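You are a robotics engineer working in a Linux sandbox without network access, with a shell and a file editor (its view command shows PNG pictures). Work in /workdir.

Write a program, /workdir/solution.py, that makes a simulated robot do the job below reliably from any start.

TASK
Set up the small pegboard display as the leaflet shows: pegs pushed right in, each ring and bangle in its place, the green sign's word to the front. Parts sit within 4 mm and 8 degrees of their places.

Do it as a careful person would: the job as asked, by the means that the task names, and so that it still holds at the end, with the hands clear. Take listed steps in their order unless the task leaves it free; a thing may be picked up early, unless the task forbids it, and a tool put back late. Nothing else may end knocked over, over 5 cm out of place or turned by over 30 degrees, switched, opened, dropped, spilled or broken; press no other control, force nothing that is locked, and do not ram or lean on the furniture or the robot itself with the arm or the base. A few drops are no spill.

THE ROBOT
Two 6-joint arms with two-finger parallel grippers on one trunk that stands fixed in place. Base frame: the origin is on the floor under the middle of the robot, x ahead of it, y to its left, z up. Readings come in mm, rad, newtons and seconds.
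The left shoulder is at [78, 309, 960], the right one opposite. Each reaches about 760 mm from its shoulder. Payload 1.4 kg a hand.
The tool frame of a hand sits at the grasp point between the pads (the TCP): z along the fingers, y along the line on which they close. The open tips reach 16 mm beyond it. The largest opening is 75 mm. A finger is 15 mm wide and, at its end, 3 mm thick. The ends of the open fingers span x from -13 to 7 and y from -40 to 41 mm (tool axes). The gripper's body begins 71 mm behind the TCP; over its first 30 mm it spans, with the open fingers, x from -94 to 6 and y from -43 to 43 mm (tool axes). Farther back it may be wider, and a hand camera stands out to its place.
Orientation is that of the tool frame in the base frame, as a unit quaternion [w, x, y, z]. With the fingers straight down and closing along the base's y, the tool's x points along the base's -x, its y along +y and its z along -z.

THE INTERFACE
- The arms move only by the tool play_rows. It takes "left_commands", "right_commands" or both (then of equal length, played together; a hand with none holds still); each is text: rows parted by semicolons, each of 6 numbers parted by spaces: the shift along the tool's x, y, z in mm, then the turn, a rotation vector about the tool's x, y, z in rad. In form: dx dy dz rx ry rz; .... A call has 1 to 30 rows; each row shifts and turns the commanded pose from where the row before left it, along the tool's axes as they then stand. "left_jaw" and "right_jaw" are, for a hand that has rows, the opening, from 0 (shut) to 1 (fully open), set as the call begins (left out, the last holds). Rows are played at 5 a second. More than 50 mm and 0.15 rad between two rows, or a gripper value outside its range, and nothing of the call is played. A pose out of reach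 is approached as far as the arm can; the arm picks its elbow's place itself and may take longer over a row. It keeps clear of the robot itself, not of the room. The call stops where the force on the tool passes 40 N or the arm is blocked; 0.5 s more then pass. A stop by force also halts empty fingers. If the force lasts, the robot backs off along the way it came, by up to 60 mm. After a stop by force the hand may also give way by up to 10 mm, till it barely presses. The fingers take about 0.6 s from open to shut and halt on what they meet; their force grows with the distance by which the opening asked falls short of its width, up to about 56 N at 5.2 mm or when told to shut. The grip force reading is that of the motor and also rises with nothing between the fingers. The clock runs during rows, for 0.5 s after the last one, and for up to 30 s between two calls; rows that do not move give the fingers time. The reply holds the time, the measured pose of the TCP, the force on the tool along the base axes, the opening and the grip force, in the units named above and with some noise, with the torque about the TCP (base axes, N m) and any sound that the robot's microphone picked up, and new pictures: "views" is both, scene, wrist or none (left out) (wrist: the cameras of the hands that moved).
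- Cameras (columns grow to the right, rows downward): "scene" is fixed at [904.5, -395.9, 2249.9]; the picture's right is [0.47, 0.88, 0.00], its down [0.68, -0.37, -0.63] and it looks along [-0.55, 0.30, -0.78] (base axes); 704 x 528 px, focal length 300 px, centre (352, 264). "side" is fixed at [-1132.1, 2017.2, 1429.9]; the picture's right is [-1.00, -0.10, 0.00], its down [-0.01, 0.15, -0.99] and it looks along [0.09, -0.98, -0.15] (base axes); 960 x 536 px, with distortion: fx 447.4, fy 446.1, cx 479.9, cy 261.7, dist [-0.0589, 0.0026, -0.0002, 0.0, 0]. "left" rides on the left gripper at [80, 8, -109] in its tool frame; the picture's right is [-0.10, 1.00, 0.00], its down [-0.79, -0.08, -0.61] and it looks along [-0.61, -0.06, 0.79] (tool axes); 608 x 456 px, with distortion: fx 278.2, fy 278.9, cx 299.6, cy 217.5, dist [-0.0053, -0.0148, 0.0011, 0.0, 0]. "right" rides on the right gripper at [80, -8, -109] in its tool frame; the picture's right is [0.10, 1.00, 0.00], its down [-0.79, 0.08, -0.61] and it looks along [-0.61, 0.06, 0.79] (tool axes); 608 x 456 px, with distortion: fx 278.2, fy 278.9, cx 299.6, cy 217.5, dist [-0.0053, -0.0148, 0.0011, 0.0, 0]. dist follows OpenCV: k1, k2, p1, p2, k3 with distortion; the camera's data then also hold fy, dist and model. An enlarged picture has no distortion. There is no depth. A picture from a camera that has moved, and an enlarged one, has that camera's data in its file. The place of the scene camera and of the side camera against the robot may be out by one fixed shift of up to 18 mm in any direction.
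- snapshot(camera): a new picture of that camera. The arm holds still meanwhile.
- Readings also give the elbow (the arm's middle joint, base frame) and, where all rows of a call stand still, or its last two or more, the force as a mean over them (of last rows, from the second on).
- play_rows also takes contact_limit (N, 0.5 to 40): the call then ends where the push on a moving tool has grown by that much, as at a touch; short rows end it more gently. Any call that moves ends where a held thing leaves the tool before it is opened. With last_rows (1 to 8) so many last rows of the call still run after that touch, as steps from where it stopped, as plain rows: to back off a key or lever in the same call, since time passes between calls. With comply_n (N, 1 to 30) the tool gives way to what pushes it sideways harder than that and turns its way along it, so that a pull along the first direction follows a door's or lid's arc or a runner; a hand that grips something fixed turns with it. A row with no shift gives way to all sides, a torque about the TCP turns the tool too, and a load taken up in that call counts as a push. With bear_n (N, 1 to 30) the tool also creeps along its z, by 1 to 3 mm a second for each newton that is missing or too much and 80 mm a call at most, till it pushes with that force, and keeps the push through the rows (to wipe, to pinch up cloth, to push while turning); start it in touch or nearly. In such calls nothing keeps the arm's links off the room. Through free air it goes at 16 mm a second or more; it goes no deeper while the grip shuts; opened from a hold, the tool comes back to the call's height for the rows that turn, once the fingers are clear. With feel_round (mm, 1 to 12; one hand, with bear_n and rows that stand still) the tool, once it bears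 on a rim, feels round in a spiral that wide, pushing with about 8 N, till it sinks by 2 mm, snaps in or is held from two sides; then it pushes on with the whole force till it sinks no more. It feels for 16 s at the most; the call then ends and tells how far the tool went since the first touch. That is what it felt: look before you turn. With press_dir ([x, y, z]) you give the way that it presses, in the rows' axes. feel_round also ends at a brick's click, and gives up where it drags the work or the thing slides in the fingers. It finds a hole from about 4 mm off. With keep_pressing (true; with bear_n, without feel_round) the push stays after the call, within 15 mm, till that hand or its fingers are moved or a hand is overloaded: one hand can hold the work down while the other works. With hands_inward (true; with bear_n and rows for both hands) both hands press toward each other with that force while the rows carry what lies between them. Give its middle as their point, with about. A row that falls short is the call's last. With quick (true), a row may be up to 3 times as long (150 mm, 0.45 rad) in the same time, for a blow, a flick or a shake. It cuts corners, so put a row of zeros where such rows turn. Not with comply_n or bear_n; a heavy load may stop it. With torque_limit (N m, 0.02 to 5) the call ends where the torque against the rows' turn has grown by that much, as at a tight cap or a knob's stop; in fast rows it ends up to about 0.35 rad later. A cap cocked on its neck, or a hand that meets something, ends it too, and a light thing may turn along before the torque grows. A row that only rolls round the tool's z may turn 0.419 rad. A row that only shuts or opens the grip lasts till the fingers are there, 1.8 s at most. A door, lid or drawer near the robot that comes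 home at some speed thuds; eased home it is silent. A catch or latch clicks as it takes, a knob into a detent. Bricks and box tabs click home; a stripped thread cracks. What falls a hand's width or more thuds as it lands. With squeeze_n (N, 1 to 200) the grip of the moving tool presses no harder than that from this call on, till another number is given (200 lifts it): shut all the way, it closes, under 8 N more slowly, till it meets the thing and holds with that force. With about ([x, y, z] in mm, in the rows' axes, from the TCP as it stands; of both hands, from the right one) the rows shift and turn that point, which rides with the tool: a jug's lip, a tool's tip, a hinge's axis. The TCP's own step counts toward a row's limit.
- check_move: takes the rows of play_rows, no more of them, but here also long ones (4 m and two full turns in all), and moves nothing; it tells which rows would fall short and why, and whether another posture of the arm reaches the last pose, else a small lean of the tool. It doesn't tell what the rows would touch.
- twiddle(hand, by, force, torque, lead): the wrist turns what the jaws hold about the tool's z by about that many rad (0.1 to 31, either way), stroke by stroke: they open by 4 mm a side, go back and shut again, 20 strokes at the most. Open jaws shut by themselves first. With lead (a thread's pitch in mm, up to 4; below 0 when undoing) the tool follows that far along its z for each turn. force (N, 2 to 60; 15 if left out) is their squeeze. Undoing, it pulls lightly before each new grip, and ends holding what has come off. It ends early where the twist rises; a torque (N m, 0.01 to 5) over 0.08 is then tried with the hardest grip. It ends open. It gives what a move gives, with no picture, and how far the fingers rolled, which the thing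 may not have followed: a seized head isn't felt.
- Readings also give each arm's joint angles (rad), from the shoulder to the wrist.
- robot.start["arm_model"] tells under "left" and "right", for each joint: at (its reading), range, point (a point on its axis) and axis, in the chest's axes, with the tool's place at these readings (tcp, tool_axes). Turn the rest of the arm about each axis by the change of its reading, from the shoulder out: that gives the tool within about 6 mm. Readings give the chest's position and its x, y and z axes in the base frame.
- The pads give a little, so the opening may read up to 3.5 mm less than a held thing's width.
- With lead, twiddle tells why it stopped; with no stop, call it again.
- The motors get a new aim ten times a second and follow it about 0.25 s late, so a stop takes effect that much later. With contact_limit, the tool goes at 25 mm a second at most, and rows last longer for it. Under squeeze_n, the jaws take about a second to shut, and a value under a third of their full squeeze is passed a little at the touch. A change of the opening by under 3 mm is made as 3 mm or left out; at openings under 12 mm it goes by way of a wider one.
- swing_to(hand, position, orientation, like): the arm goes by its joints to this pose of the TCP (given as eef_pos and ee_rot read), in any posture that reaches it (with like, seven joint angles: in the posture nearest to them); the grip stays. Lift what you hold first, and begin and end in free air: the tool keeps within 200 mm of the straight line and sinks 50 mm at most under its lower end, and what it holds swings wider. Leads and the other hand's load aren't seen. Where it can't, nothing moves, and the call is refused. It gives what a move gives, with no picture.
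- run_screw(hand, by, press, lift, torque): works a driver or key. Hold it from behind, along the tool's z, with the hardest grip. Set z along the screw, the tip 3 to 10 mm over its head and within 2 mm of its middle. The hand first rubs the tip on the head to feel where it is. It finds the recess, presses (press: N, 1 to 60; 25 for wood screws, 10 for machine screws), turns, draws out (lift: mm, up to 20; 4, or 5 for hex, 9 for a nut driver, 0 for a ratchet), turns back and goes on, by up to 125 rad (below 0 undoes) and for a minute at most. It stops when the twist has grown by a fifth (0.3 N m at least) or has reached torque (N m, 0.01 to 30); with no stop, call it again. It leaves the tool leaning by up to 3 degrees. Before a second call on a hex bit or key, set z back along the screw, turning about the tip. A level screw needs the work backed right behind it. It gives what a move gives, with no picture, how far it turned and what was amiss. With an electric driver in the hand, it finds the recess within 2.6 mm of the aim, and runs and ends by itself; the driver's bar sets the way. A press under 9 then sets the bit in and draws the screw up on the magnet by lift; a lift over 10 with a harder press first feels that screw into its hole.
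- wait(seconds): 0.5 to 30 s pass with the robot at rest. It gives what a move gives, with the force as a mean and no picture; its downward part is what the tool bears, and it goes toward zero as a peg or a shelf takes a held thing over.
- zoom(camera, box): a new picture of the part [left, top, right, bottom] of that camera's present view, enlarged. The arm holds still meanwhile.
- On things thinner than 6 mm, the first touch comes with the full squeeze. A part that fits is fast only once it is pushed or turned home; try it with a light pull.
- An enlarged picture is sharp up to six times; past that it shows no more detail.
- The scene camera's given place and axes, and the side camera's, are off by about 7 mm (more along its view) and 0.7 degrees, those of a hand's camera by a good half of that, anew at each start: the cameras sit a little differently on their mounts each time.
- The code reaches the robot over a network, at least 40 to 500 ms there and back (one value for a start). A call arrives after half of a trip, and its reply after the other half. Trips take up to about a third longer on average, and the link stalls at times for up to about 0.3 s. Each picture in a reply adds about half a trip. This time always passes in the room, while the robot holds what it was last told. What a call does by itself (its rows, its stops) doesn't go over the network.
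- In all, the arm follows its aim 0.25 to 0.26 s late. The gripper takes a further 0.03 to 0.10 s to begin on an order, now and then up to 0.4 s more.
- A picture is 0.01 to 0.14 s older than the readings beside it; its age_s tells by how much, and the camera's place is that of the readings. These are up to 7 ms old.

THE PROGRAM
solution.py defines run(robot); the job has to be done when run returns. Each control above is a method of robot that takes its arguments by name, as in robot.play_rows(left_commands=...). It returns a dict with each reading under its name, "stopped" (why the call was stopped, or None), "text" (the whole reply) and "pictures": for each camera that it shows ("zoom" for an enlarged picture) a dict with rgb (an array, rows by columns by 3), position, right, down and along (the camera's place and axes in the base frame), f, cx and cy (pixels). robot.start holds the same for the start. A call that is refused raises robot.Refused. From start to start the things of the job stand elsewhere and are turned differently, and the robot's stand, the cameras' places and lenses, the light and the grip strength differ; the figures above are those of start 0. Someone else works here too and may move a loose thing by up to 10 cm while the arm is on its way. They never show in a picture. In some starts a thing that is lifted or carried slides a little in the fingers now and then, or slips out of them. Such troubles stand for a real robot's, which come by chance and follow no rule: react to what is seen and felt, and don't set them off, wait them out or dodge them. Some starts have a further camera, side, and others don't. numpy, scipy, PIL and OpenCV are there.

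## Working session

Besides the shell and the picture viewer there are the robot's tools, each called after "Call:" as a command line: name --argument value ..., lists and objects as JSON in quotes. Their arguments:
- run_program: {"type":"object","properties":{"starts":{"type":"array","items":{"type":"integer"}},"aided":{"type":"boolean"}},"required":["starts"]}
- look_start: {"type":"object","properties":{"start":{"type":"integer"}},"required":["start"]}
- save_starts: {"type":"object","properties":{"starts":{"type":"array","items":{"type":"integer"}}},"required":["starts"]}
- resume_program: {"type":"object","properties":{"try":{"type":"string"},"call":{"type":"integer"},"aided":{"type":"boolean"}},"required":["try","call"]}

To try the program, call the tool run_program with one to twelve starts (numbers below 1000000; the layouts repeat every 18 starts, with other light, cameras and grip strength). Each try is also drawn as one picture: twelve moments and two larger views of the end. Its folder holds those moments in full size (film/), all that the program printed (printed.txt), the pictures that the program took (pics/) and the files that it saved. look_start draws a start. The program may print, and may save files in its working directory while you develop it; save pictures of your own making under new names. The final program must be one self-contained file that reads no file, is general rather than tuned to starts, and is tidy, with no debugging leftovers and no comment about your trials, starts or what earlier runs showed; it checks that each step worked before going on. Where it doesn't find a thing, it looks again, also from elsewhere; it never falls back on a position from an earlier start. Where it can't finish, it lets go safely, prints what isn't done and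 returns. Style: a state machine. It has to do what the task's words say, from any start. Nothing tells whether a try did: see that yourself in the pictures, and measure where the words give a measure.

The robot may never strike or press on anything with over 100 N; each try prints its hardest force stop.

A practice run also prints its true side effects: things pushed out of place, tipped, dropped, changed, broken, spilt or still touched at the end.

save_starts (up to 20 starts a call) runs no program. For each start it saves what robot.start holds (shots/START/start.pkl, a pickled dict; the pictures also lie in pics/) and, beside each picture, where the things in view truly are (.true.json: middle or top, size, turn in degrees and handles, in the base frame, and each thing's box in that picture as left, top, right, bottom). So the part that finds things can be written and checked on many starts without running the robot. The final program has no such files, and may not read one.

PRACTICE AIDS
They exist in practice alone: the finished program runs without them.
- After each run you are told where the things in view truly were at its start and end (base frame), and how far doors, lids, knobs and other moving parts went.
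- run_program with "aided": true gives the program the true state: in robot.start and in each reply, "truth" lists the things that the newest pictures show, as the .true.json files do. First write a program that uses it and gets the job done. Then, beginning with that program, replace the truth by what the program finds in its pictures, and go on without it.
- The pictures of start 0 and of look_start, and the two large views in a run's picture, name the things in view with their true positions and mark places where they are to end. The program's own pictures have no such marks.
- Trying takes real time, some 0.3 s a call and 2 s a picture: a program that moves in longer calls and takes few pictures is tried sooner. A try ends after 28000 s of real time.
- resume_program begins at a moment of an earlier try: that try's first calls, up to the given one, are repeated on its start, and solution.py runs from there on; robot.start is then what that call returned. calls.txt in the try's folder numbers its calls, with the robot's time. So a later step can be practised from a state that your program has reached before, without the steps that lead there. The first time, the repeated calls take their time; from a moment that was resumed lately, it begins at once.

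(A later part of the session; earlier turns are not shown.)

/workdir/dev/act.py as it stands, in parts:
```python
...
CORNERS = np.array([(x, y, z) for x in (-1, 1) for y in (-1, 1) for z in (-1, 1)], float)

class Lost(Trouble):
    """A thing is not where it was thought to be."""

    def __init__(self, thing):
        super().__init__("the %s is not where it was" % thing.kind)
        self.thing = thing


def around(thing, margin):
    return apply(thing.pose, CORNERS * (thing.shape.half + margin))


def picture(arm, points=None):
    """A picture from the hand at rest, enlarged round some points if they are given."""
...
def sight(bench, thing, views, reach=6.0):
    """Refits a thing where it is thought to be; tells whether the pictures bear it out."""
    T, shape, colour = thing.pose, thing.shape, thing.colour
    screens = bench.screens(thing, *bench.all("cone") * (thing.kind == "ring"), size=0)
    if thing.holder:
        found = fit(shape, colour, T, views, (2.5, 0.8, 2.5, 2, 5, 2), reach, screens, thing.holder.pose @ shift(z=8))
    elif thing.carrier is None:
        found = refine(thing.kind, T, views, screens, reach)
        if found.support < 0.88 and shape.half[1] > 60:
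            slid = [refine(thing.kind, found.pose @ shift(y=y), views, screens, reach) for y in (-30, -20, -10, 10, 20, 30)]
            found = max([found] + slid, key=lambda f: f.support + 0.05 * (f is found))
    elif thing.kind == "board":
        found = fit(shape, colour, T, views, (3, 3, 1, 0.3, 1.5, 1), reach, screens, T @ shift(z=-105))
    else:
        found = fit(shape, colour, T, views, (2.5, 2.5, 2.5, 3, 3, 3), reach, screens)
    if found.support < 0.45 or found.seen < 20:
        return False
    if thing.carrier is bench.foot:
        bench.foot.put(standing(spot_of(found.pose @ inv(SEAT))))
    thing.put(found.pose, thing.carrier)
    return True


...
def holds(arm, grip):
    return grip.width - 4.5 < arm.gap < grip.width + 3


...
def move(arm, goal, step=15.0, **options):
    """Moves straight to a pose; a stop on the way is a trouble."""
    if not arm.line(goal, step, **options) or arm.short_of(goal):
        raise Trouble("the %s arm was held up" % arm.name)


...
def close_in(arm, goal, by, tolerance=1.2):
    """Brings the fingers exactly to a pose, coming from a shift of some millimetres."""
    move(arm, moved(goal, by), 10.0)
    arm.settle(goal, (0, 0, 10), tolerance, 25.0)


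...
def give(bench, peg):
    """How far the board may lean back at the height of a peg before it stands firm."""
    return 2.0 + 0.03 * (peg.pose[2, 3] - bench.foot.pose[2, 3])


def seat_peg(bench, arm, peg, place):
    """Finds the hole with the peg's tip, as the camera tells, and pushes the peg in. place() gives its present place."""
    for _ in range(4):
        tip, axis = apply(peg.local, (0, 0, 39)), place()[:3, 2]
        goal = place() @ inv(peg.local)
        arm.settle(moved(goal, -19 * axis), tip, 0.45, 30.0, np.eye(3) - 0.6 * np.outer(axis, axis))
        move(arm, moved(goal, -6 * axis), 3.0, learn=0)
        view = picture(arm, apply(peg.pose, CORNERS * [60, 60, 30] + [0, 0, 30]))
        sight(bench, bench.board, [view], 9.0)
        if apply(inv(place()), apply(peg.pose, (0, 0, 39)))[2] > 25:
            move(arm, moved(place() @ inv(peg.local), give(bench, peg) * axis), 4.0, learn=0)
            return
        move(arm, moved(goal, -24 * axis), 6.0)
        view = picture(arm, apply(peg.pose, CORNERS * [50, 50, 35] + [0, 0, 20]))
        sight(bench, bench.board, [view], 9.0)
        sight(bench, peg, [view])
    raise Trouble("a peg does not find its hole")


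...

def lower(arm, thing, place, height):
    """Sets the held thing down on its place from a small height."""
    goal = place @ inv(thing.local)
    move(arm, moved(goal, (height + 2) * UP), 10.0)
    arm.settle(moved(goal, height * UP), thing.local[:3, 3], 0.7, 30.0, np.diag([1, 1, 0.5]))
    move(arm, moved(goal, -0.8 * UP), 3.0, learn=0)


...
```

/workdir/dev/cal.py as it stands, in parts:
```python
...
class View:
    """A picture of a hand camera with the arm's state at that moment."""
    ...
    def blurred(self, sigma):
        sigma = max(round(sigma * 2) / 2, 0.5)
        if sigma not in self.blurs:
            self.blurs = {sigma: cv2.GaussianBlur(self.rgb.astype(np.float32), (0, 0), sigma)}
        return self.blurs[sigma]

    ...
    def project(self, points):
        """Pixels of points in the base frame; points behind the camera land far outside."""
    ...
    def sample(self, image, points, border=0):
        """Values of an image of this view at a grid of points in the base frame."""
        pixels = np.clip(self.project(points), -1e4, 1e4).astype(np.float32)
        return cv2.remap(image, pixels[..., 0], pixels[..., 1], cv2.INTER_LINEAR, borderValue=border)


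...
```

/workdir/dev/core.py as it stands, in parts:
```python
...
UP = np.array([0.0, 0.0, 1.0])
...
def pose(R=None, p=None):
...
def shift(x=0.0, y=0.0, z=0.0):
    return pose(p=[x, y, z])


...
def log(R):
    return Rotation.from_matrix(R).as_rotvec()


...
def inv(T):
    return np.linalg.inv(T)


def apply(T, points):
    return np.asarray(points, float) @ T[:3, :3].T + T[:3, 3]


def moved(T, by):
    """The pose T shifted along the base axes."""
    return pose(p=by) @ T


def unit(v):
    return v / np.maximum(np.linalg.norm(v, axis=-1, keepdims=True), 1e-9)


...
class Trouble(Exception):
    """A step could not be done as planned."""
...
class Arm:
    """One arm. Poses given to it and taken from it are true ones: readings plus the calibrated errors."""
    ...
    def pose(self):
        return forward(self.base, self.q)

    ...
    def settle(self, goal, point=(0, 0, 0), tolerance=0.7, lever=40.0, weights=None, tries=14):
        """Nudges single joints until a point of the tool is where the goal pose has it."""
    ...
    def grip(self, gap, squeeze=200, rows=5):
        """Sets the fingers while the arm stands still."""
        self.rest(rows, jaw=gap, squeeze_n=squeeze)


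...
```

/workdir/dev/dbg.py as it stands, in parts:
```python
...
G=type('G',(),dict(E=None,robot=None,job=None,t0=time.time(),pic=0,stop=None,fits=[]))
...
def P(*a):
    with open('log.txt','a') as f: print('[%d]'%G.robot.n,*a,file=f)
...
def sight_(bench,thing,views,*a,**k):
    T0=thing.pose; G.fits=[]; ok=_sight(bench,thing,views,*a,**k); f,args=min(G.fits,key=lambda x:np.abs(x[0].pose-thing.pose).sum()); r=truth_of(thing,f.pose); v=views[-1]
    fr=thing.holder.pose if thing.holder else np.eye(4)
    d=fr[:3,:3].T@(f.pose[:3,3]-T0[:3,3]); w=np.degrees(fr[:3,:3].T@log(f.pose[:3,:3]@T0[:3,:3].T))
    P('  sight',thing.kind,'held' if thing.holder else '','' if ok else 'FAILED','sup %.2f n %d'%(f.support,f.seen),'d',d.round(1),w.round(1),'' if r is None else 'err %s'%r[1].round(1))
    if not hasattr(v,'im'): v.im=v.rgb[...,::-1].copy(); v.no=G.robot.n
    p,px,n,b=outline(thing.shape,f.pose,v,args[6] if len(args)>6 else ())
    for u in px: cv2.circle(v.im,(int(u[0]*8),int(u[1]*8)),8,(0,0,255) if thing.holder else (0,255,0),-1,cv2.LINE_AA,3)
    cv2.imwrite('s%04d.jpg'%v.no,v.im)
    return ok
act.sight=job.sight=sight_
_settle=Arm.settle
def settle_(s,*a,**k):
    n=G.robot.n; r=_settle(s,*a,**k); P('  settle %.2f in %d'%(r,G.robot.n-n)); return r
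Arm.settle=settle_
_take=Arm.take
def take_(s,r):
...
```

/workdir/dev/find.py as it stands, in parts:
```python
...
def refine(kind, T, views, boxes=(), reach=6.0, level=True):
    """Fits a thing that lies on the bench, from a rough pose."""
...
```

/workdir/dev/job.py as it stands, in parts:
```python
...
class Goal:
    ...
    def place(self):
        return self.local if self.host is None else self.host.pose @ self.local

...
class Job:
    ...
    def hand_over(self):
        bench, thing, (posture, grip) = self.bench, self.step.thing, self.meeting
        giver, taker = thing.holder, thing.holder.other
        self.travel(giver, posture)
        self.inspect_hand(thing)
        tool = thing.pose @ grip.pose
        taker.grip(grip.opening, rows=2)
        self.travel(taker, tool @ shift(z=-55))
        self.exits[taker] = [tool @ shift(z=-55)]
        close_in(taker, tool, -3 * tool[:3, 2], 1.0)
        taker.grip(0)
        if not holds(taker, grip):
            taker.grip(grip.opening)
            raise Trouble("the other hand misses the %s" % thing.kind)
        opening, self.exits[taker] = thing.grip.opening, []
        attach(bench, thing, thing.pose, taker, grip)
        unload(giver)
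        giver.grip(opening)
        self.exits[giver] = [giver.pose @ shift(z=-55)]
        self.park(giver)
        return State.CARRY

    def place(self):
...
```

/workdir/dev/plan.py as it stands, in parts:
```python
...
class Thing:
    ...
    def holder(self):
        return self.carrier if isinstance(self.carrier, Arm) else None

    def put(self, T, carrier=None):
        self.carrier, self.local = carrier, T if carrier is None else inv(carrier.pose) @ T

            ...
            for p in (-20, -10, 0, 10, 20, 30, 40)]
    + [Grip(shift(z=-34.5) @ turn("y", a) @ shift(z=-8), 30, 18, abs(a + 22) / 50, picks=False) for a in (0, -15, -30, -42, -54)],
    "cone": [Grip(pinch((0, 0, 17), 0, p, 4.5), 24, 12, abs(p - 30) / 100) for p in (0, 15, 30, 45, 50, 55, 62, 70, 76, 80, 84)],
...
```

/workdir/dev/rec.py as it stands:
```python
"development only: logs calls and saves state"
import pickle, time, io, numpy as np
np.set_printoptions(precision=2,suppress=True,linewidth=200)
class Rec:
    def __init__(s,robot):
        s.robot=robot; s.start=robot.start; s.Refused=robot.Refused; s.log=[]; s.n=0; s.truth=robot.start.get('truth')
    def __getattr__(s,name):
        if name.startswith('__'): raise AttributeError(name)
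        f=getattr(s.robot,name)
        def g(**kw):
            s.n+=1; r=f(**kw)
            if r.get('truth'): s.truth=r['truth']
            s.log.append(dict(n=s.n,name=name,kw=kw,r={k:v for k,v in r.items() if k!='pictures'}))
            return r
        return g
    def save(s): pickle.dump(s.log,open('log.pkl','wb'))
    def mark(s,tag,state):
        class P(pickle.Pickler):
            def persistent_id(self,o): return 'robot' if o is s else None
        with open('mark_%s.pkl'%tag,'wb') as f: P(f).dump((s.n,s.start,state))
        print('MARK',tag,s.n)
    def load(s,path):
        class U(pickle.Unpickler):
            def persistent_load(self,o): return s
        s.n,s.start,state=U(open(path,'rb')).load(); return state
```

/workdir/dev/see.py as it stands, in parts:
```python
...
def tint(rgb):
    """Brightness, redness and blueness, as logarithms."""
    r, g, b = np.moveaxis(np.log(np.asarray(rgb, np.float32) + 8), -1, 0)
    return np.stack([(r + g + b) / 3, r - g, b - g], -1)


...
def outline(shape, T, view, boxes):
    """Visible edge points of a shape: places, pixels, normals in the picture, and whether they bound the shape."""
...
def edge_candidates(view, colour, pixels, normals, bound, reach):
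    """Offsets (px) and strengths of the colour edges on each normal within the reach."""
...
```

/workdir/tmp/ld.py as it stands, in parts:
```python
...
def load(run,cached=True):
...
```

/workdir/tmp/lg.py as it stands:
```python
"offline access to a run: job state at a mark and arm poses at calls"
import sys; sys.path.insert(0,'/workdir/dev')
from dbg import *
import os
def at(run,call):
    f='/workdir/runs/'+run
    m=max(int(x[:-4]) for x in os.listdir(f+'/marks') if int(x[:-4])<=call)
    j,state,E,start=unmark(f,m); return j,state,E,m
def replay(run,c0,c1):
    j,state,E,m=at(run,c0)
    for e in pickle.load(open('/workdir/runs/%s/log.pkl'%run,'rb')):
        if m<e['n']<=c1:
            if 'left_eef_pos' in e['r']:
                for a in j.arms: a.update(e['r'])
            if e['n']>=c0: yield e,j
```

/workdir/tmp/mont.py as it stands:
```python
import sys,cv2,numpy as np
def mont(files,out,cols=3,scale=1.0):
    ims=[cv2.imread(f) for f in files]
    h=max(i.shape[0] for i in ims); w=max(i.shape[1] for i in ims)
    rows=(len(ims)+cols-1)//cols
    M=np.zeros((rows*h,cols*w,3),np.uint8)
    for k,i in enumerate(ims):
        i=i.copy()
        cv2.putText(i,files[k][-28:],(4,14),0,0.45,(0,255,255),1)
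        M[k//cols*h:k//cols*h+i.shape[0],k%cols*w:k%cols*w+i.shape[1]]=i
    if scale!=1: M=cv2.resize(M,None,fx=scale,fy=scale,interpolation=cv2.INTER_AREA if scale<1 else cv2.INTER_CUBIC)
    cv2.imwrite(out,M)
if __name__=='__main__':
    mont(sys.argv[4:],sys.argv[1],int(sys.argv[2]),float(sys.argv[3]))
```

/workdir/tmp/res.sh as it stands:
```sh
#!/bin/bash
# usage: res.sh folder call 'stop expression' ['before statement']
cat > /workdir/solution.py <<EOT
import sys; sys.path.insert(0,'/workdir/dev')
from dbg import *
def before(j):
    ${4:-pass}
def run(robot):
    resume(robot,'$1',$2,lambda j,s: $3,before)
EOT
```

```bash
cd /workdir; cat runs/040_start11/log.txt
```

```text
[139] CHOOSE board 61s
[139] PICK peg 61s
[144]   sight peg   sup 0.97 n 152 d [0.2 0.9 0.5] [ 0.  -0.1 -0.1] err [0.5 0.6 0.5]
[147]   sight peg   sup 0.95 n 153 d [ 0.  -0.1  0.1] [ 0. -0. -0.] err [0.5 0.5 0.5]
[149]   settle 1.08 in 1
[150]   grip right 8.6
[152]   by right 2
[152] CARRY peg 79s
[154]   sight peg held  sup 0.95 n 92 d [0.2 0.8 0.7] [-0.  -0.4  0.1] err [ 0.2  0.8 -0.1]
[154] HAND_OVER peg 82s
[157]   sight peg held  sup 0.71 n 105 d [ 0.2 -0.   0.4] [ 0.  -1.5  0.2] err [ 2.6  0.2 -0.9]
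[163]   settle 0.84 in 3
[164]   grip left 16.4
[167] CARRY peg 112s
[169]   sight peg held  sup 0.94 n 127 d [ 1.7  1.8 -2.3] [-1.1  0.3  1.4] err [-0.7 -0.2 -0.9]
[169] PLACE peg 114s
[172]   sight board   sup 1.00 n 122 d [ 0.4 -2.7  0.8] [-0.1  0.1 -0.3] err [ 1.3 -1.  -0.7]
[172]   sight peg held  sup 0.82 n 127 d [-0.   0.  -0.1] [ 0.   0.1 -0. ] err [ 0.1 -0.6  0.1]
[175]   sight board   sup 1.00 n 133 d [ 0.3  0.4 -0.1] [-0.1  0.1  0.1] err [ 1.6 -0.5 -0.8]
[175]   sight peg held  sup 0.91 n 127 d [ 0.  -0.1  0.2] [-0.  -0.1  0. ] err [0.5 0.  0.5]
[180]   settle 0.32 in 5
[183]   sight board   sup 1.00 n 160 d [-0.5 -0.3  0.1] [-0. -0. -0.] err [ 1.1 -0.9  0.2]
[188]   grip left 0.0
[188]   settle 1.28 in 0
[193]   sight board   sup 1.00 n 154 d [ 0.1 -0.1  0.4] [ 0.  -0.1 -0.1] err [ 0.2 -0.9 -0.4]
[193]   sight peg   sup 0.79 n 109 d [ 0.8 -0.4 -1.9] [ 0.3 -1.2 -0.7] err [ 1.6 -1.  -0.7]
[193]   misfit 2.2 mm 1.5 deg
[193] CHOOSE peg 148s
[193] PICK peg 148s
[198]   sight peg   sup 0.98 n 152 d [-0.3  0.9  0.8] [ 0.  -0.  -0.1] err [-0.1  1.1  0.7]
[201]   sight peg   sup 0.96 n 153 d [ 0.1  0.3 -0. ] [ 0.  -0.1  0. ] err [-0.   1.4  0.7]
[206]   settle 0.48 in 4
[207]   grip right 8.6
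[209]   by right 2
[209] CARRY peg 171s
[211]   sight peg held  sup 0.88 n 94 d [-0.2  0.8  1.2] [-0.1 -0.8  0. ] err [0.4 1.2 0.7]
[211] HAND_OVER peg 174s
[214]   sight peg held  sup 0.78 n 94 d [0.1 0.  0.3] [ 0.  -0.9  0.2] err [ 2.   0.  -0.4]
[221]   settle 0.62 in 4
[222]   grip left 16.4
[225] CARRY peg 207s
[227]   sight peg held  sup 0.95 n 124 d [1.5 0.9 1.9] [-0.2 -1.3  0.2] err [ 2.5 -1.3 -1.9]
[227] PLACE peg 209s
[231]   sight board   sup 1.00 n 101 d [-0.1 -0.1 -0.4] [ 0.2 -0.2  0. ] err [ 0.1 -1.1 -0.8]
[231]   sight peg held  sup 0.68 n 123 d [-0.3 -0.1  0.6] [ 0.   0.5 -0. ] err [ 3.6  0.2 -3.1]
[234]   sight board   sup 1.00 n 71 d [-0.2 -0.  -0.1] [ 0.1 -0.1  0. ] err [-0.1 -1.1 -0.9]
[234]   sight peg held  sup 0.60 n 123 d [-0.3 -0.1  0.5] [-0.1  0.6  0.1] err [ 3.7 -0.5 -3.2]
[248]   settle 0.38 in 14
[251]   sight board   sup 1.00 n 89 d [2.3 0.4 0.3] [-0.2  0.9  0.1] err [ 0.2 -0.7 -0.6]
[254]   sight board   sup 1.00 n 62 d [-2.2 -1.4 -0.1] [ 0.3 -0.9 -0.2] err [ 0.  -2.1 -0.7]
[254]   sight peg held  sup 0.57 n 113 d [ 0.2  0.1 -2. ] [ 0.1  0.7 -0.1] err [ 1.5 -1.6 -2.1]
[265]   settle 0.31 in 11
[268]   sight board   sup 1.00 n 92 d [ 5.3  1.6 -0.2] [-0.3  0.9  0.3] err [ 0.2 -0.4 -0.9]
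[271]   sight board   sup 1.00 n 59 d [-2.5 -2.1  0.1] [ 0.3 -0.9 -0.2] err [-0.2 -2.6 -0.8]
[271]   sight peg held  sup 0.49 n 113 d [ 0.5 -0.1 -0.5] [ 0.2  0.6 -0.2] err [ 0.9 -1.5 -1.6]
[273]   settle 0.43 in 2
[276]   sight board   sup 1.00 n 93 d [ 3.5  1.6 -0.1] [-0.3  0.9  0.2] err [ 0.3 -0.9 -0.9]
[279]   sight board   sup 1.00 n 60 d [-2.7 -2.   0.1] [ 0.3 -1.  -0.2] err [-0.4 -2.9 -0.8]
[279]   sight peg held  sup 0.54 n 113 d [ 0.3 -0.  -0.6] [ 0.1  0.1 -0.1] err [ 1.2 -2.2 -1.8]
[284]   settle 0.23 in 5
[287]   sight board   sup 1.00 n 89 d [ 5.5  1.7 -0.2] [-0.3  1.   0.4] err [ 1.1 -1.1 -1. ]
[290]   sight board   sup 1.00 n 58 d [-2.4 -1.9  0.2] [ 0.3 -0.8 -0.2] err [-0.3 -3.  -0.8]
[290]   sight peg held  sup 0.54 n 113 d [ 0.2 -0.2  0.1] [ 0.1  0.8 -0.1] err [ 1.1 -1.9 -1.7]
[290]   TROUBLE a peg does not find its hole ['place', 'seat_peg']
```

```bash
cd /workdir/runs/040_start11; python ../../tmp/mont.py /workdir/tmp/m.png 3 0.85 s0175.jpg s0183.jpg s0193.jpg s0227.jpg s0234.jpg s0251.jpg
```

```text
(no output)
```

View /workdir/tmp/m.png

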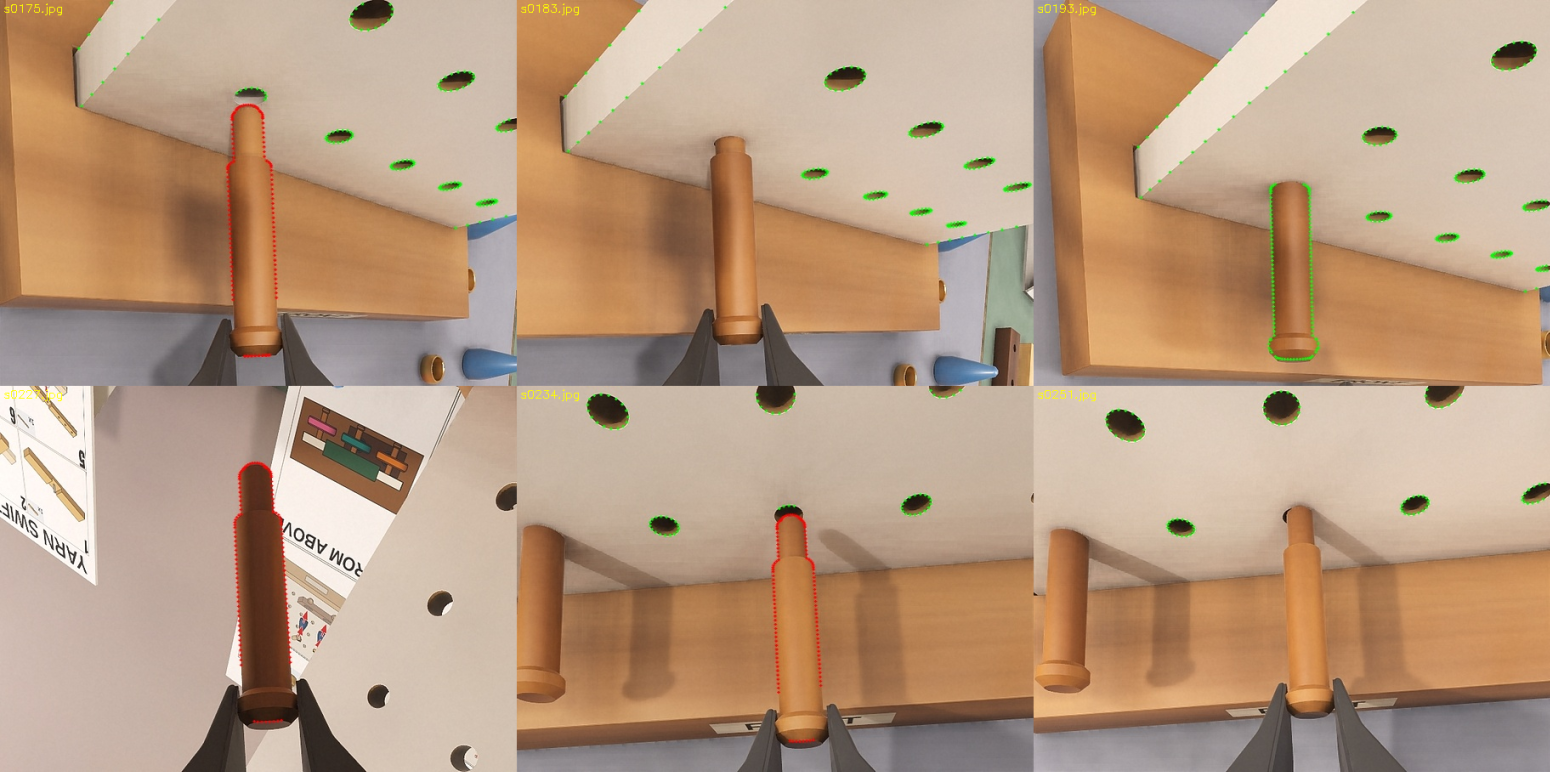

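```bash
cd /workdir; ls runs/040_start11/pics | head -8; ls runs/040_start11/pics | wc -l; cat runs/040_start11/pics/$(ls runs/040_start11/pics | grep json | tail -1); du -sh runs; df -h /workdir | tail -1; grep -n "zoom\|snapshot" runs/040_start11/calls.txt | tail -24 | awk '{print $1}' | tr '\n' ' '
```

```text
174_zoom.json
174_zoom.png
180_zoom.json
180_zoom.png
183_zoom.json
183_zoom.png
191_zoom.json
191_zoom.png
50
{"position": [382.4, -40.0, 945.4], "right": [0.2362, -0.9716, -0.0077], "down": [-0.9666, -0.2342, -0.1037], "along": [0.099, 0.0319, -0.9945], "f": 626.6, "cx": 314.6, "cy": 498.1, "age_s": 0.024}2.5G	runs
/dev/vda        252G  4.1G   78G   6% /
144:144 147:147 154:154 157:157 169:169 172:172 175:175 183:183 193:193 198:198 201:201 211:211 214:214 227:227 231:231 234:234 251:251 254:254 268:268 271:271 276:276 279:279 287:287 290:290 
```

```bash
cd /workdir; python - <<'E'
s=open('dev/dbg.py').read()
s=s.replace('''    cv2.imwrite('s%04d.jpg'%v.no,v.im)
''','''    cv2.imwrite('s%04d.jpg'%v.no,v.im)
    if SAVE_SIGHTS:
        import copy,types
        w=copy.copy(v); w.arm=types.SimpleNamespace(grey=v.arm.grey,name=v.arm.name); w.blurs={}; del w.im
        w.rgb=cv2.imencode('.png',v.rgb,[cv2.IMWRITE_PNG_COMPRESSION,1])[1]; w.open=cv2.imencode('.png',v.open)[1]
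        os.makedirs('sights',exist_ok=True)
        pickle.dump(dict(view=w,kind=thing.kind,args=args[:3]+(None,)+args[4:],pose=f.pose,held=bool(thing.holder),truth=r and r[0],E=G.E),open('sights/%d_%s.pkl'%(v.no,thing.kind),'wb'))
''')
s=s.replace("NAME={","SAVE_SIGHTS=True\nNAME={")
open('dev/dbg.py','w').write(s)
s=open('tmp/lg.py').read()
s+='''
def sighting(path):
    d=pickle.load(open(path,'rb')); v=d['view']; v.rgb=cv2.imdecode(v.rgb,1); v.open=cv2.imdecode(v.open,0); return d
def views_of(run):
    f='/workdir/runs/'+run; log=pickle.load(open(f+'/log.pkl','rb')); pics=sorted(glob.glob(f+'/pics/*.json'),key=lambda p:int(os.path.basename(p).split('_')[0]))
    shots=[e for e in log if e['name'] in('zoom','snapshot')]; out={}
    for e,p in zip(shots,pics[-len(shots):]):
        for e2,j in replay(run,e['n']-1,e['n']): pass
        d=json.load(open(p)); d['rgb']=cv2.imread(p[:-4]+'png')[...,::-1]
        out[e['n']]=View(next(a for a in j.arms if a.name==e['kw']['camera']),d),j
    return out
'''
open('tmp/lg.py','w').write(s)
E
cd tmp; export OMP_NUM_THREADS=1 OPENBLAS_NUM_THREADS=1; cat > t1.py <<'E'
from lg import *
V=views_of('040_start11')
def resid(T,v,colour='peg',boxes=()):
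    p,px,n,b=outline(PEG,T,v,boxes); w=apply(T,p)
    slope=np.stack([((v.project(w+0.1*a)-px)*n).sum(1)/0.1 for a in np.eye(3)],1); sc=np.linalg.norm(slope,axis=1)
    o,s=edge_candidates(v,colour,px,n,b,5.0); k=s.argmax(1); r=o[np.arange(len(k)),k]/sc; g=s.max(1)>0.25
    out=[]
    for lo,hi in((-40,-38.9),(-38.9,-31),(-30,-5),(-5,21),(22,37),(37,40)):
        m=g&(p[:,2]>=lo)&(p[:,2]<hi); out.append(np.mean(np.clip(r[m],-1,1)) if m.sum()>2 else np.nan)
    return np.array(out),sc.mean()
for n in (144,147,198,201):
    v,j=V[n]; th=j.step.thing; f=refine('peg',th.pose,[v],(),3); f=fit(PEG,'peg',pose(f.pose[:3,:3],np.r_[f.pose[:2,3],759]),[v],(3,3,.01,.01,.01,3),2,(),pose(p=f.pose[:3,3])); print(n,resid(f.pose,v))
for n in (154,157,169,172,175,211,214,227,231,234):
    v,j=V[n]; th=j.step.thing; T=v.tool@th.local
    for fr in (2.5,):
        f=fit(PEG,'peg',T,[v],(fr,.8,fr,2,5,2),4,(),v.tool@shift(z=8)); print(n,(inv(v.tool)@f.pose)[:3,2:].T.ravel(),resid(f.pose,v),f.spread)
E
python t1.py
```

```text
Traceback (most recent call last):
  File "/workdir/tmp/t1.py", line 12, in <module>
    v,j=V[n]; th=j.step.thing; f=refine('peg',th.pose,[v],(),3); f=fit(PEG,'peg',pose(f.pose[:3,:3],np.r_[f.pose[:2,3],759]),[v],(3,3,.01,.01,.01,3),2,(),pose(p=f.pose[:3,3])); print(n,resid(f.pose,v))
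                                                                                                                                                                                         ~~~~~^^^^^^^^^^
  File "/workdir/tmp/t1.py", line 6, in resid
    o,s=edge_candidates(v,colour,px,n,b,5.0); k=s.argmax(1); r=o[np.arange(len(k)),k]/sc; g=s.max(1)>0.25
        ~~~~~~~~~~~~~~~^^^^^^^^^^^^^^^^^^^^^
  File "/workdir/dev/see.py", line 163, in edge_candidates
    lines = lines + cv2.remap(image, at[..., 0], at[..., 1], cv2.INTER_LINEAR, borderMode=cv2.BORDER_REPLICATE) / 3
                    ~~~~~~~~~^^^^^^^^^^^^^^^^^^^^^^^^^^^^^^^^^^^^^^^^^^^^^^^^^^^^^^^^^^^^^^^^^^^^^^^^^^^^^^^^^^
cv2.error: OpenCV(4.12.0) /io/opencv/modules/imgproc/src/imgwarp.cpp:1703: error: (-215:Assertion failed) !_map1.empty() in function 'remap'
```

```bash
cd /workdir; ls runs/040_start11/pics/*.json | xargs -n1 basename | tr '\n' ' '; cd tmp;  cat > t2.py <<'E'
from lg import *
V=views_of('040_start11')
for n,(v,j) in V.items(): print(n,v.eye,v.f,j.step.thing.kind,j.step.thing.pose[:3,3], v.project(j.step.thing.pose[:3,3]))
E
python t2.py | head
```

```text
174_zoom.json 180_zoom.json 183_zoom.json 191_zoom.json 194_zoom.json 208_zoom.json 211_zoom.json 214_zoom.json 223_zoom.json 234_zoom.json 239_zoom.json 243_zoom.json 253_zoom.json 257_zoom.json 271_zoom.json 275_zoom.json 278_zoom.json 296_zoom.json 299_zoom.json 314_zoom.json 317_zoom.json 322_zoom.json 325_zoom.json 334_zoom.json 337_zoom.json 144 [242.2  -45.9  934.36] [478.2 478.2] board [474.94 -24.18 862.56] [165.78 720.32]
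147 [243.61 -44.01 902.75] [535.8 535.8] board [474.94 -24.18 862.56] [150.17 919.25]
154 [243.53 -43.98 929.46] [494.6 494.6] peg [286.32 -33.46 811.61] [273.65 248.24]
157 [ 333.06 -201.77  970.92] [498.4 498.4] peg [ 394.21 -142.81  877.22] [272.2  248.52]
169 [ 236.5  -143.74  888.06] [582.3 582.3] peg [ 393.94 -143.36  877.57] [300.66 256.4 ]
172 [327.97 134.74 935.9 ] [548.6 548.6] peg [388.36  46.09 824.05] [343.56 278.01]
175 [344.31 139.2  922.75] [545.1 545.1] peg [403.7   50.26 810.6 ] [296.35 275.24]
183 [357.86 141.98 923.24] [525.7 525.7] peg [418.31  52.87 811.79] [255.   267.03]
193 [333.49 160.56 974.75] [661.4 661.4] peg [393.67  71.36 863.22] [362.26 332.61]
198 [237.39 -11.5  938.38] [486. 486.] peg [425.98  53.6  809.35] [296.01 564.19]
```

```bash
cd /workdir/tmp; export OMP_NUM_THREADS=1 OPENBLAS_NUM_THREADS=1; sed -i "s/v,j=V\[n\]; th=j.step.thing; f=refine/v,j=V[n]; th=min(j.bench.all('peg'),key=lambda t:np.linalg.norm(v.project(t.pose[:3,3])-v.size\/2)); f=refine/" t1.py; python t1.py
```

```text
144 (array([0.07, 0.3 , 0.35, 0.37, 0.05, 0.1 ]), np.float64(2.9550517803452063))
147 (array([ 0.14,  0.34,  0.01,  0.03, -0.01,  0.14]), np.float64(3.9374475612749085))
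198 (array([ 0.13,  0.19,  0.43,  0.4 , -0.02,  0.23]), np.float64(2.9466912291661638))
201 (array([ 0.19,  0.26,  0.03,  0.06, -0.01,  0.17]), np.float64(3.964503956017305))
154 [-1.   -0.   -0.02 29.82  0.9   9.39] (array([ 0.08,  0.27,  0.02, -0.06,   nan,   nan]), np.float64(4.783504850616569)) [0.07 0.13 0.63 2.   0.82 0.17]
157 [-1.   -0.01 -0.04 29.9   0.88  9.82] (array([ 0.05,  0.08, -0.03, -0.2 ,   nan,   nan]), np.float64(4.911404097122946)) [0.06 0.15 0.5  2.   0.57 0.19]
169 [ 0.81  0.04  0.59 29.15  1.98 26.66] (array([ 0.03,   nan, -0.02, -0.05,  0.04,  0.06]), np.float64(4.028267304849776)) [0.49 0.13 0.7  1.63 0.73 1.17]
172 [ 0.81  0.04  0.58 29.1   2.   26.52] (array([ 0.02,   nan, -0.07, -0.21,  0.04,  0.03]), np.float64(3.799695274187797)) [0.5  0.15 0.77 1.62 0.77 1.17]
175 [ 0.81  0.04  0.59 29.11  1.93 26.75] (array([ 0.03,   nan, -0.  , -0.15, -0.01,  0.02]), np.float64(3.770373639082987)) [0.52 0.15 0.8  1.62 0.79 1.17]
211 [-1.   -0.   -0.02 29.62  0.84 10.44] (array([ 0.16,  0.31,  0.03, -0.04,   nan,   nan]), np.float64(4.756097111245304)) [0.09 0.13 0.58 2.   0.81 0.17]
214 [-1.   -0.   -0.04 29.71  0.86 10.8 ] (array([ 0.14,  0.22,  0.05, -0.11,   nan,   nan]), np.float64(4.866379245311025)) [0.08 0.15 0.52 1.99 0.71 0.18]
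227 [ 0.66  0.01  0.75 25.55  1.04 35.46] (array([-0.01,   nan,  0.02,  0.02,  0.1 ,  0.08]), np.float64(4.03455726041423)) [0.73 0.12 0.93 1.32 0.79 1.51]
231 [ 0.67  0.01  0.75 25.25  0.98 36.06] (array([-0.04,   nan,   nan,  0.06,  0.13,  0.18]), np.float64(3.5015916591264977)) [0.85 0.16 1.11 1.34 0.9  1.49]
234 [ 0.67  0.01  0.74 25.07  0.9  36.38] (array([0.  ,  nan,  nan, 0.15, 0.13, 0.17]), np.float64(3.508831870343071)) [0.88 0.17 1.15 1.35 0.94 1.49]
```

```bash
cd /workdir/dev; python - <<'E'
s=open('act.py').read()
old=s[s.index('def seat_peg('):s.index('def lower(')]
new='''def entered(peg, view):
    """Whether the end of a peg is hidden in the board: where it would show, the picture has the board's colour."""
    near = unit(apply(inv(peg.pose), view.eye) * [1, 1, 0])
    side = np.cross(UP, near)
    spots = [4.9 * near + 35 * UP, 4.9 * near + 27 * UP, 4.9 * near + 35 * UP + 12 * side, 4.9 * near + 35 * UP - 12 * side]
    end, tenon, *board = tint(view.sample(view.blurred(1.0), apply(peg.pose, [spots])))[0] * [0.5, 1, 1]
    return min(np.linalg.norm(end - b) for b in board) < np.linalg.norm(end - tenon)


def seat_peg(bench, arm, peg, place):
    """Finds the hole with the peg's tip, as the camera tells, and pushes the peg in. place() gives its present place."""
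    def at(depth):
        return place() @ shift(z=depth - 17.5) @ inv(peg.local)

    for _ in range(6):
        tip, axis = apply(peg.local, (0, 0, 39)), place()[:3, 2]
        for depth, tolerance in ((-4, 0.9), (-1, 0.45)):
            arm.settle(at(depth), tip, tolerance, 30.0, np.eye(3) - 0.6 * np.outer(axis, axis), 8)
        move(arm, at(8), 3.0, learn=0)
        view = picture(arm, apply(peg.pose, CORNERS * [60, 60, 30] + [0, 0, 30]))
        sight(bench, bench.board, [view], 9.0)
        if entered(peg, view):
            move(arm, at(17.5 + give(bench, peg) / 2), 4.0, learn=0)
            return
        # The tip rests on the board's face, which tells how far from the camera it is.
        tip = apply(arm.pose, tip)
        ray, depth = unit(tip - view.eye), apply(inv(place()), tip)[2] - 21.5
        peg.put(moved(peg.pose, -np.clip(depth / (ray @ axis), -5, 5) * ray), arm)
        move(arm, at(-7), 6.0)
        view = picture(arm, apply(peg.pose, CORNERS * [60, 60, 35] + [0, 0, 20]))
        sight(bench, bench.board, [view], 9.0)
        measured = np.linalg.norm(apply(peg.pose, (0, 0, 39)) - view.eye)
        if not holds(arm, peg.grip) or not sight(bench, peg, [view]):
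            raise Lost(peg)
        ray = apply(peg.pose, (0, 0, 39)) - view.eye
        peg.put(moved(peg.pose, measured * unit(ray) - ray), arm)
    raise Trouble("a peg does not find its hole")


def press_peg(bench, arm, peg, place):
    """Pushes a peg right in with the tips of the shut fingers."""
    axis, R, tip = place[:3, 2], arm.pose[:3, :3], np.array([5.0, 0, 16])
    touch = pose(R, apply(place, (0, 0, -39)) - R @ tip)
    move(arm, moved(touch, -14 * axis))
    arm.grip(0, rows=4)
    arm.settle(moved(touch, -10 * axis), tip, 1.2, 10.0)
    move(arm, moved(touch, give(bench, peg) * axis), 3.0, learn=0)


'''
s=s.replace(old,new)
old=s[s.index('    if thing.holder:\n        found = fit'):s.index('    elif thing.carrier is None:')]
new='''    if thing.holder is views[0].arm:
        found = fit(shape, colour, T, views, (2, 0.8, 2, 1.5, 2.5, 1.5), reach, screens, thing.holder.pose @ shift(z=8))
    elif thing.holder:
        found = fit(shape, colour, T, views, (2, 2, 2, 1.5, 1.5, 1.5), reach, screens)
'''
s=s.replace(old,new)
old=s[s.index('    elif thing.kind == "board":\n        found'):s.index('    if found.support < 0.45 or')]
new='''    else:
        pivot = apply(T, {"board": (0, 0, -105), "peg": (0, 0, 28), "bangle": (0, 0, 0)}.get(thing.family, (0, 0, 0)))
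        found = fit(shape, colour, T, views, PLAY[thing.family], reach, screens, pose(bench.foot.pose[:3, :3], pivot))
'''
s=s.replace(old,new)
s=s.replace('''

class Lost(Trouble):''','''
# How freely a mounted thing may shift (mm) along and turn (degrees) about the display's axes.
PLAY = {"board": (3, 3, 1, 0.3, 1.5, 1), "peg": (4, 0.3, 0.3, 0.1, 1.2, 0.8), "shelf": (3, 0.7, 0.7, 0.5, 2, 1),
        "cone": (2, 2, 0.7, 2, 2, 0.1), "ring": (0.7, 0.7, 2.5, 4, 4, 0.1), "bangle": (4, 1, 0.7, 0.1, 3, 5),
        "sign": (0.7, 4, 1.5, 1.5, 2, 0.5)}


class Lost(Trouble):''')
s=s.replace('''{"board": (0, 0, -105), "peg": (0, 0, 28), "bangle": (0, 0, 0)}''','''{"board": (0, 0, -105), "peg": (0, 0, 28)}''')
open('act.py','w').write(s)
s=open('plan.py').read()
s=s.replace("for a in (0, -15, -30, -42, -54)]","for a in (-10, -21, -32, -43, -54)]")
open('plan.py','w').write(s)
s=open('job.py').read()
s=s.replace('''        self.exits[taker] = [tool @ shift(z=-55)]
        close_in(''','''        self.exits[taker] = [tool @ shift(z=-55)]
        if not sight(bench, thing, [picture(taker, around(thing, 10))]):
            raise Lost(thing)
        tool = thing.pose @ grip.pose
        close_in(''')
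open('job.py','w').write(s)
s=open('dbg.py').read()
s=s.replace("_settle=Arm.settle",'''_entered=act.entered
def entered_(peg,view):
    r=_entered(peg,view); P('  entered',r,apply(inv(G.job.goal.place),apply(peg.pose,(0,0,39)))-[0,0,21.5]); return r
act.entered=entered_
_settle=Arm.settle''')
open('dbg.py','w').write(s)
E
cd ..;  bash tmp/res.sh 040_start11 193 "s.name=='CHOOSE' and sum(x.done for x in j.steps)>=7 or s.name=='RECOVER'"
```

```text
(no output)
```

Call:
resume_program --try "040_start11" --call 193 --aided true

```text
start 11: the program ran to its end; ended at 533 s after 141 calls; force stops 0; side effects: show peg is still touched; picture: runs/041_start11/film.png
truly, at the start (base frame, mm): display foot middle [450.0, 3.0, 757.0], turned -82.0 degrees; small pegboard middle [411.0, 299.0, 865.0], turned -1.0 degrees; display peg middle [274.0, 115.0, 759.0], turned -80.0 degrees; display peg middle [281.0, 77.0, 759.0], turned -80.0 degrees; display peg middle [287.0, 42.0, 759.0], turned -80.0 degrees; display peg middle [293.0, 6.0, 759.0], turned -80.0 degrees; display peg middle [299.0, -29.0, 759.0], turned -80.0 degrees; display peg middle [305.0, -65.0, 759.0], turned -80.0 degrees; ring shelf middle [329.0, 209.0, 748.0], turned 176.0 degrees; ring cone middle [557.0, -225.0, 764.0], turned -105.0 degrees; wide band ring middle [506.0, -228.0, 744.0], turned -66.0 degrees; ring cone middle [440.0, -259.0, 764.0], turned -94.0 degrees; wide band ring middle [421.0, -189.0, 744.0], turned -80.0 degrees; resin bangle middle [321.0, -277.0, 748.0], turned -101.0 degrees; resin bangle middle [210.0, -152.0, 748.0], turned -103.0 degrees; resin bangle middle [209.0, -289.0, 748.0], turned -86.0 degrees
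truly, at the end (base frame, mm): display foot middle [483.0, -17.0, 757.0], turned -75.0 degrees; small pegboard middle [492.0, -16.0, 864.0], turned -75.0 degrees; display peg middle [274.0, 115.0, 759.0], turned -80.0 degrees; display peg middle [281.0, 77.0, 759.0], turned -80.0 degrees; display peg middle [287.0, 42.0, 759.0], turned -80.0 degrees; display peg middle [440.0, -29.0, 808.0], turned 146.0 degrees; display peg middle [439.0, 63.0, 810.0], turned 110.0 degrees; ring shelf middle [329.0, 209.0, 748.0], turned 176.0 degrees; ring cone middle [557.0, -225.0, 764.0], turned -105.0 degrees; wide band ring middle [506.0, -228.0, 744.0], turned -66.0 degrees; ring cone middle [440.0, -259.0, 764.0], turned -94.0 degrees; wide band ring middle [421.0, -189.0, 744.0], turned -80.0 degrees; resin bangle middle [321.0, -277.0, 748.0], turned -101.0 degrees; resin bangle middle [210.0, -152.0, 748.0], turned -103.0 degrees; resin bangle middle [209.0, -289.0, 748.0], turned -86.0 degrees; resin bangle middle [313.0, -164.0, 748.0], turned -87.0 degrees
place: a peg does not find its hole
```

```bash
cd /workdir; cut -c1-130 runs/041_start11/log.txt | grep -v "CARRY\|CHOOSE\|settle\|grip" | head -90
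```

```text
[193] PICK peg 65s
[198]   sight peg   sup 0.97 n 152 d [-0.6  1.   1. ] [ 0.  -0.1 -0.1] err [-0.4  1.2  1. ]
[201]   sight peg   sup 0.95 n 153 d [ 0.4  0.2 -0.3] [ 0.  -0.   0.1] err [-0.1  1.4  0.6]
[207]   by right 2
[209]   sight peg held  sup 0.86 n 91 d [-0.7  0.8  0.9] [ 0.  -0.3  0.1] err [0.9 1.  0.7]
[209] HAND_OVER peg 87s
[212]   sight peg held  sup 0.75 n 91 d [0.2 0.1 0.3] [ 0.  -0.7  0.1] err [ 2.8 -0.3 -1. ]
[216]   sight peg held  sup 0.70 n 168 d [ 0.3 -2.2 -0.8] [-0.  1.  1.] err [-0.3 -0.5 -1.2]
[229]   sight peg held  sup 0.94 n 119 d [-0.5  0.6  3.1] [ 0.1 -1.9 -0.1] err [ 3.2 -1.5 -1.9]
[229] PLACE peg 122s
[232]   sight board   sup 1.00 n 114 d [ 0.  -0.1 -0.5] [ 0.1 -0.   0. ] err [ 0.3 -1.   0.1]
[232]   sight peg held  sup 0.54 n 119 d [-0.2 -0.1  0.5] [-0.   0.4  0. ] err [ 2.5 -0.8 -2.5]
[235]   sight board   sup 1.00 n 97 d [0.3 0.5 0.3] [-0.  -0.1  0. ] err [ 0.6 -0.5  0.3]
[235]   sight peg held  sup 0.60 n 119 d [-0.1  0.   0.2] [ 0.   0.3 -0. ] err [ 3.5 -0.5 -2.7]
[245]   sight board   sup 1.00 n 98 d [ 1.2  0.3 -0. ] [-0.1  0.7  0. ] err [ 0.8 -0.1 -0.7]
[245]   entered False [ 1.36 -1.3   2.55]
[248]   sight board   sup 1.00 n 95 d [-2.3 -1.7 -0. ] [ 0.1 -0.7 -0.2] err [-0.5 -1.9 -0.7]
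[248]   sight peg held  sup 0.62 n 120 d [-0.1 -0.1  3.1] [ 0.2 -1.1 -0.1] err [ 1.6 -1.1 -2.1]
[264]   sight board   sup 1.00 n 98 d [ 1.   0.8 -0.1] [-0.   0.1  0.2] err [-0.5 -1.1  0.2]
[264]   entered False [ 0.75 -0.46  4.43]
[267]   sight board   sup 1.00 n 90 d [-0.2 -0.5  0.3] [ 0.  -0.1 -0.1] err [ 0.3 -1.6  0.6]
[267]   sight peg held  sup 0.74 n 121 d [ 0.2 -0.3  5.4] [ 0.3 -1.7 -0.3] err [ 0.8 -0.4  1.6]
[286]   sight board   sup 1.00 n 85 d [ 4.2  1.2 -0.7] [-0.2  0.6  0.3] err [ 0.5 -0.3 -1.2]
[286]   entered False [ 1.35 -3.74 -2.86]
[289]   sight board   sup 1.00 n 83 d [-1.8 -1.5  0.5] [ 0.1 -0.7 -0.2] err [-0.3 -1.9 -0.7]
[289]   sight peg held  sup 0.78 n 120 d [ 0.6 -0.2  0.2] [ 0.1  2.6 -0.1] err [ 0.6 -1.5  1.5]
[304]   sight board   sup 1.00 n 90 d [1.8 1.1 0.1] [-0.1  0.7  0.2] err [ 0.5 -0.7 -0.6]
[304]   entered False [ 2.11 -4.49  1.42]
[307]   sight board   sup 1.00 n 82 d [-2.4 -1.1 -0.1] [ 0.2 -0.9 -0.2] err [-0.9 -1.9 -0.7]
[307]   sight peg held  sup 0.72 n 119 d [-0.6 -0.1  1.6] [ 0.   0.8 -0. ] err [ 0.6 -1.1  0.8]
[317]   sight board   sup 1.00 n 87 d [2.5 1.5 0.2] [-0.3  0.9  0.2] err [ 0.6 -0.3 -0.5]
[317]   entered False [ 1.06 -3.98  0.02]
[320]   sight board   sup 1.00 n 86 d [-1.8 -1.3 -0.2] [ 0.2 -0.6 -0.2] err [-0.2 -1.6 -0.8]
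[320]   sight peg held  sup 0.64 n 119 d [-0.3 -0.1  1.4] [-0.1  0.5  0. ] err [ 1.  -0.8  0.7]
[331]   sight board   sup 1.00 n 91 d [3.2 1.  0. ] [-0.2  0.7  0.2] err [ 1.  -0.6 -0.7]
[331]   entered False [-0.09 -1.85  0.69]
[334]   sight board   sup 1.00 n 82 d [-0.7 -1.   0.1] [ 0.  -0.1 -0.2] err [ 0.3 -1.6 -0.7]
[334]   sight peg held  sup 0.65 n 118 d [-0.  -0.2  1.6] [ 0.2  0.9 -0.1] err [ 0.7 -1.4  0.5]
[334]   TROUBLE a peg does not find its hole ['place', 'seat_peg']
```

```bash
cd /workdir/runs/041_start11; python ../../tmp/mont.py /workdir/tmp/m.png 4 0.65 s0229.jpg s0235.jpg s0245.jpg s0248.jpg s0264.jpg s0267.jpg s0286.jpg s0304.jpg; cd ../../tmp; cat > t2.py <<'E'
from lg import *
for e,j in replay('041_start11',235,265):
    a=j.arms[0]; th=j.step.thing
    if e['n']==235: P0=j.step.place; loc=th.local
    rows=e['kw'].get('left_commands','')
    print(e['n'],len(rows.split(';')) if rows else '-',a.q.round(3).tolist(),apply(inv(P0),apply(a.pose@loc,(0,0,39)))-[0,0,21.5],a.force)
E
python t2.py
```

```text
235 - [-1.123, 0.761, 1.925, -0.015, 0.83, 1.85] [-0.39 -1.5  -3.89] [-0.21 -0.03 -0.67]
236 1 [-1.123, 0.761, 1.924, -0.001, 0.829, 1.847] [ 0.74  0.9  -4.26] [-1.8  2.  -0.3]
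237 1 [-1.118, 0.761, 1.922, -0.001, 0.833, 1.849] [ 0.75  0.59 -2.6 ] [-1.5  2.6  1. ]
238 1 [-1.115, 0.761, 1.918, -0.017, 0.832, 1.864] [-2.18 -2.94 -0.52] [ 0.8 -2.1  0.2]
239 1 [-1.116, 0.761, 1.925, -0.017, 0.832, 1.858] [-0.2  -0.47 -1.28] [ 0.2 -1.7  0.4]
240 1 [-1.114, 0.761, 1.924, -0.007, 0.832, 1.859] [ 0.65  1.54 -0.73] [0.  0.4 0.1]
241 1 [-1.115, 0.761, 1.924, -0.008, 0.837, 1.862] [ 1.13 -0.09 -1.36] [-0.6  0.7 -0.4]
242 1 [-1.116, 0.761, 1.924, -0.01, 0.831, 1.86] [-0.1   0.27 -1.25] [-0.7  1.   0.2]
243 7 [-1.101, 0.762, 1.923, -0.023, 0.847, 1.88] [ 1.55 -0.65  3.85] [-2.7  0.3  1.5]
244 3 [-1.102, 0.762, 1.923, -0.021, 0.847, 1.88] [ 1.43 -0.85  3.46] [-1.72  1.86 -0.12]
245 - [-1.102, 0.762, 1.923, -0.021, 0.847, 1.88] [ 1.43 -0.85  3.46] [-1.72  1.86 -0.12]
246 6 [-1.114, 0.761, 1.92, 0.013, 0.849, 1.852] [ 5.38  1.61 -2.7 ] [-1.4  3.2  0.6]
247 3 [-1.114, 0.761, 1.92, 0.013, 0.849, 1.853] [ 5.1   1.47 -2.57] [-0.26  1.24 -1.06]
248 - [-1.114, 0.761, 1.92, 0.013, 0.849, 1.853] [ 5.1   1.47 -2.57] [-0.26  1.24 -1.06]
249 1 [-1.114, 0.761, 1.92, -0.007, 0.849, 1.856] [ 2.79 -1.92 -1.96] [0.1 0.6 0.8]
250 1 [-1.115, 0.762, 1.92, -0.008, 0.844, 1.855] [ 2.26 -1.55 -1.72] [0.4 0.9 3.5]
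251 1 [-1.118, 0.764, 1.92, -0.003, 0.84, 1.855] [ 2.75 -0.9  -2.83] [1.2 1.1 1.9]
252 1 [-1.118, 0.773, 1.919, -0.007, 0.84, 1.855] [ 6.28 -0.3  -2.89] [0.  3.3 2.3]
253 1 [-1.118, 0.772, 1.918, -0.013, 0.835, 1.856] [ 3.94 -1.24 -2.18] [-1.1  4.6  0.9]
254 1 [-1.114, 0.772, 1.918, -0.027, 0.837, 1.867] [ 2.3  -3.23 -0.2 ] [-1.7  2.9 -1.6]
255 1 [-1.115, 0.775, 1.918, -0.027, 0.825, 1.867] [ 1.71 -1.56  0.14] [-1.5  4.2  2.4]
256 1 [-1.115, 0.778, 1.917, -0.027, 0.825, 1.866] [ 2.74 -1.45  0.15] [-0.9  1.9  1.2]
257 1 [-1.116, 0.777, 1.918, -0.027, 0.827, 1.866] [ 2.45 -1.93 -0.2 ] [-0.6  2.1  0. ]
258 1 [-1.113, 0.777, 1.917, -0.026, 0.833, 1.866] [ 3.75 -1.89  0.25] [ 0.   0.8 -1. ]
259 1 [-1.114, 0.777, 1.917, -0.024, 0.832, 1.862] [ 3.78 -1.48 -0.06] [-0.2  0.1 -0.6]
260 1 [-1.114, 0.776, 1.917, -0.024, 0.832, 1.864] [ 3.6  -1.7  -0.02] [ 0.3  0.8 -0.6]
261 1 [-1.114, 0.777, 1.917, -0.02, 0.833, 1.861] [ 4.24 -1.05 -0.19] [-1.1  1.3 -1. ]
262 8 [-1.097, 0.787, 1.916, -0.05, 0.834, 1.889] [ 4.74 -0.94  7.68] [-1.8  2.4  1. ]
263 3 [-1.098, 0.786, 1.916, -0.05, 0.834, 1.889] [ 4.34 -1.54  7.01] [ 0.12  0.02 -0.2 ]
264 - [-1.098, 0.786, 1.916, -0.05, 0.834, 1.889] [ 4.34 -1.54  7.01] [ 0.12  0.02 -0.2 ]
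265 6 [-1.117, 0.796, 1.916, -0.05, 0.819, 1.868] [ 6.65 -2.37  0.14] [0.  0.8 1.5]
```

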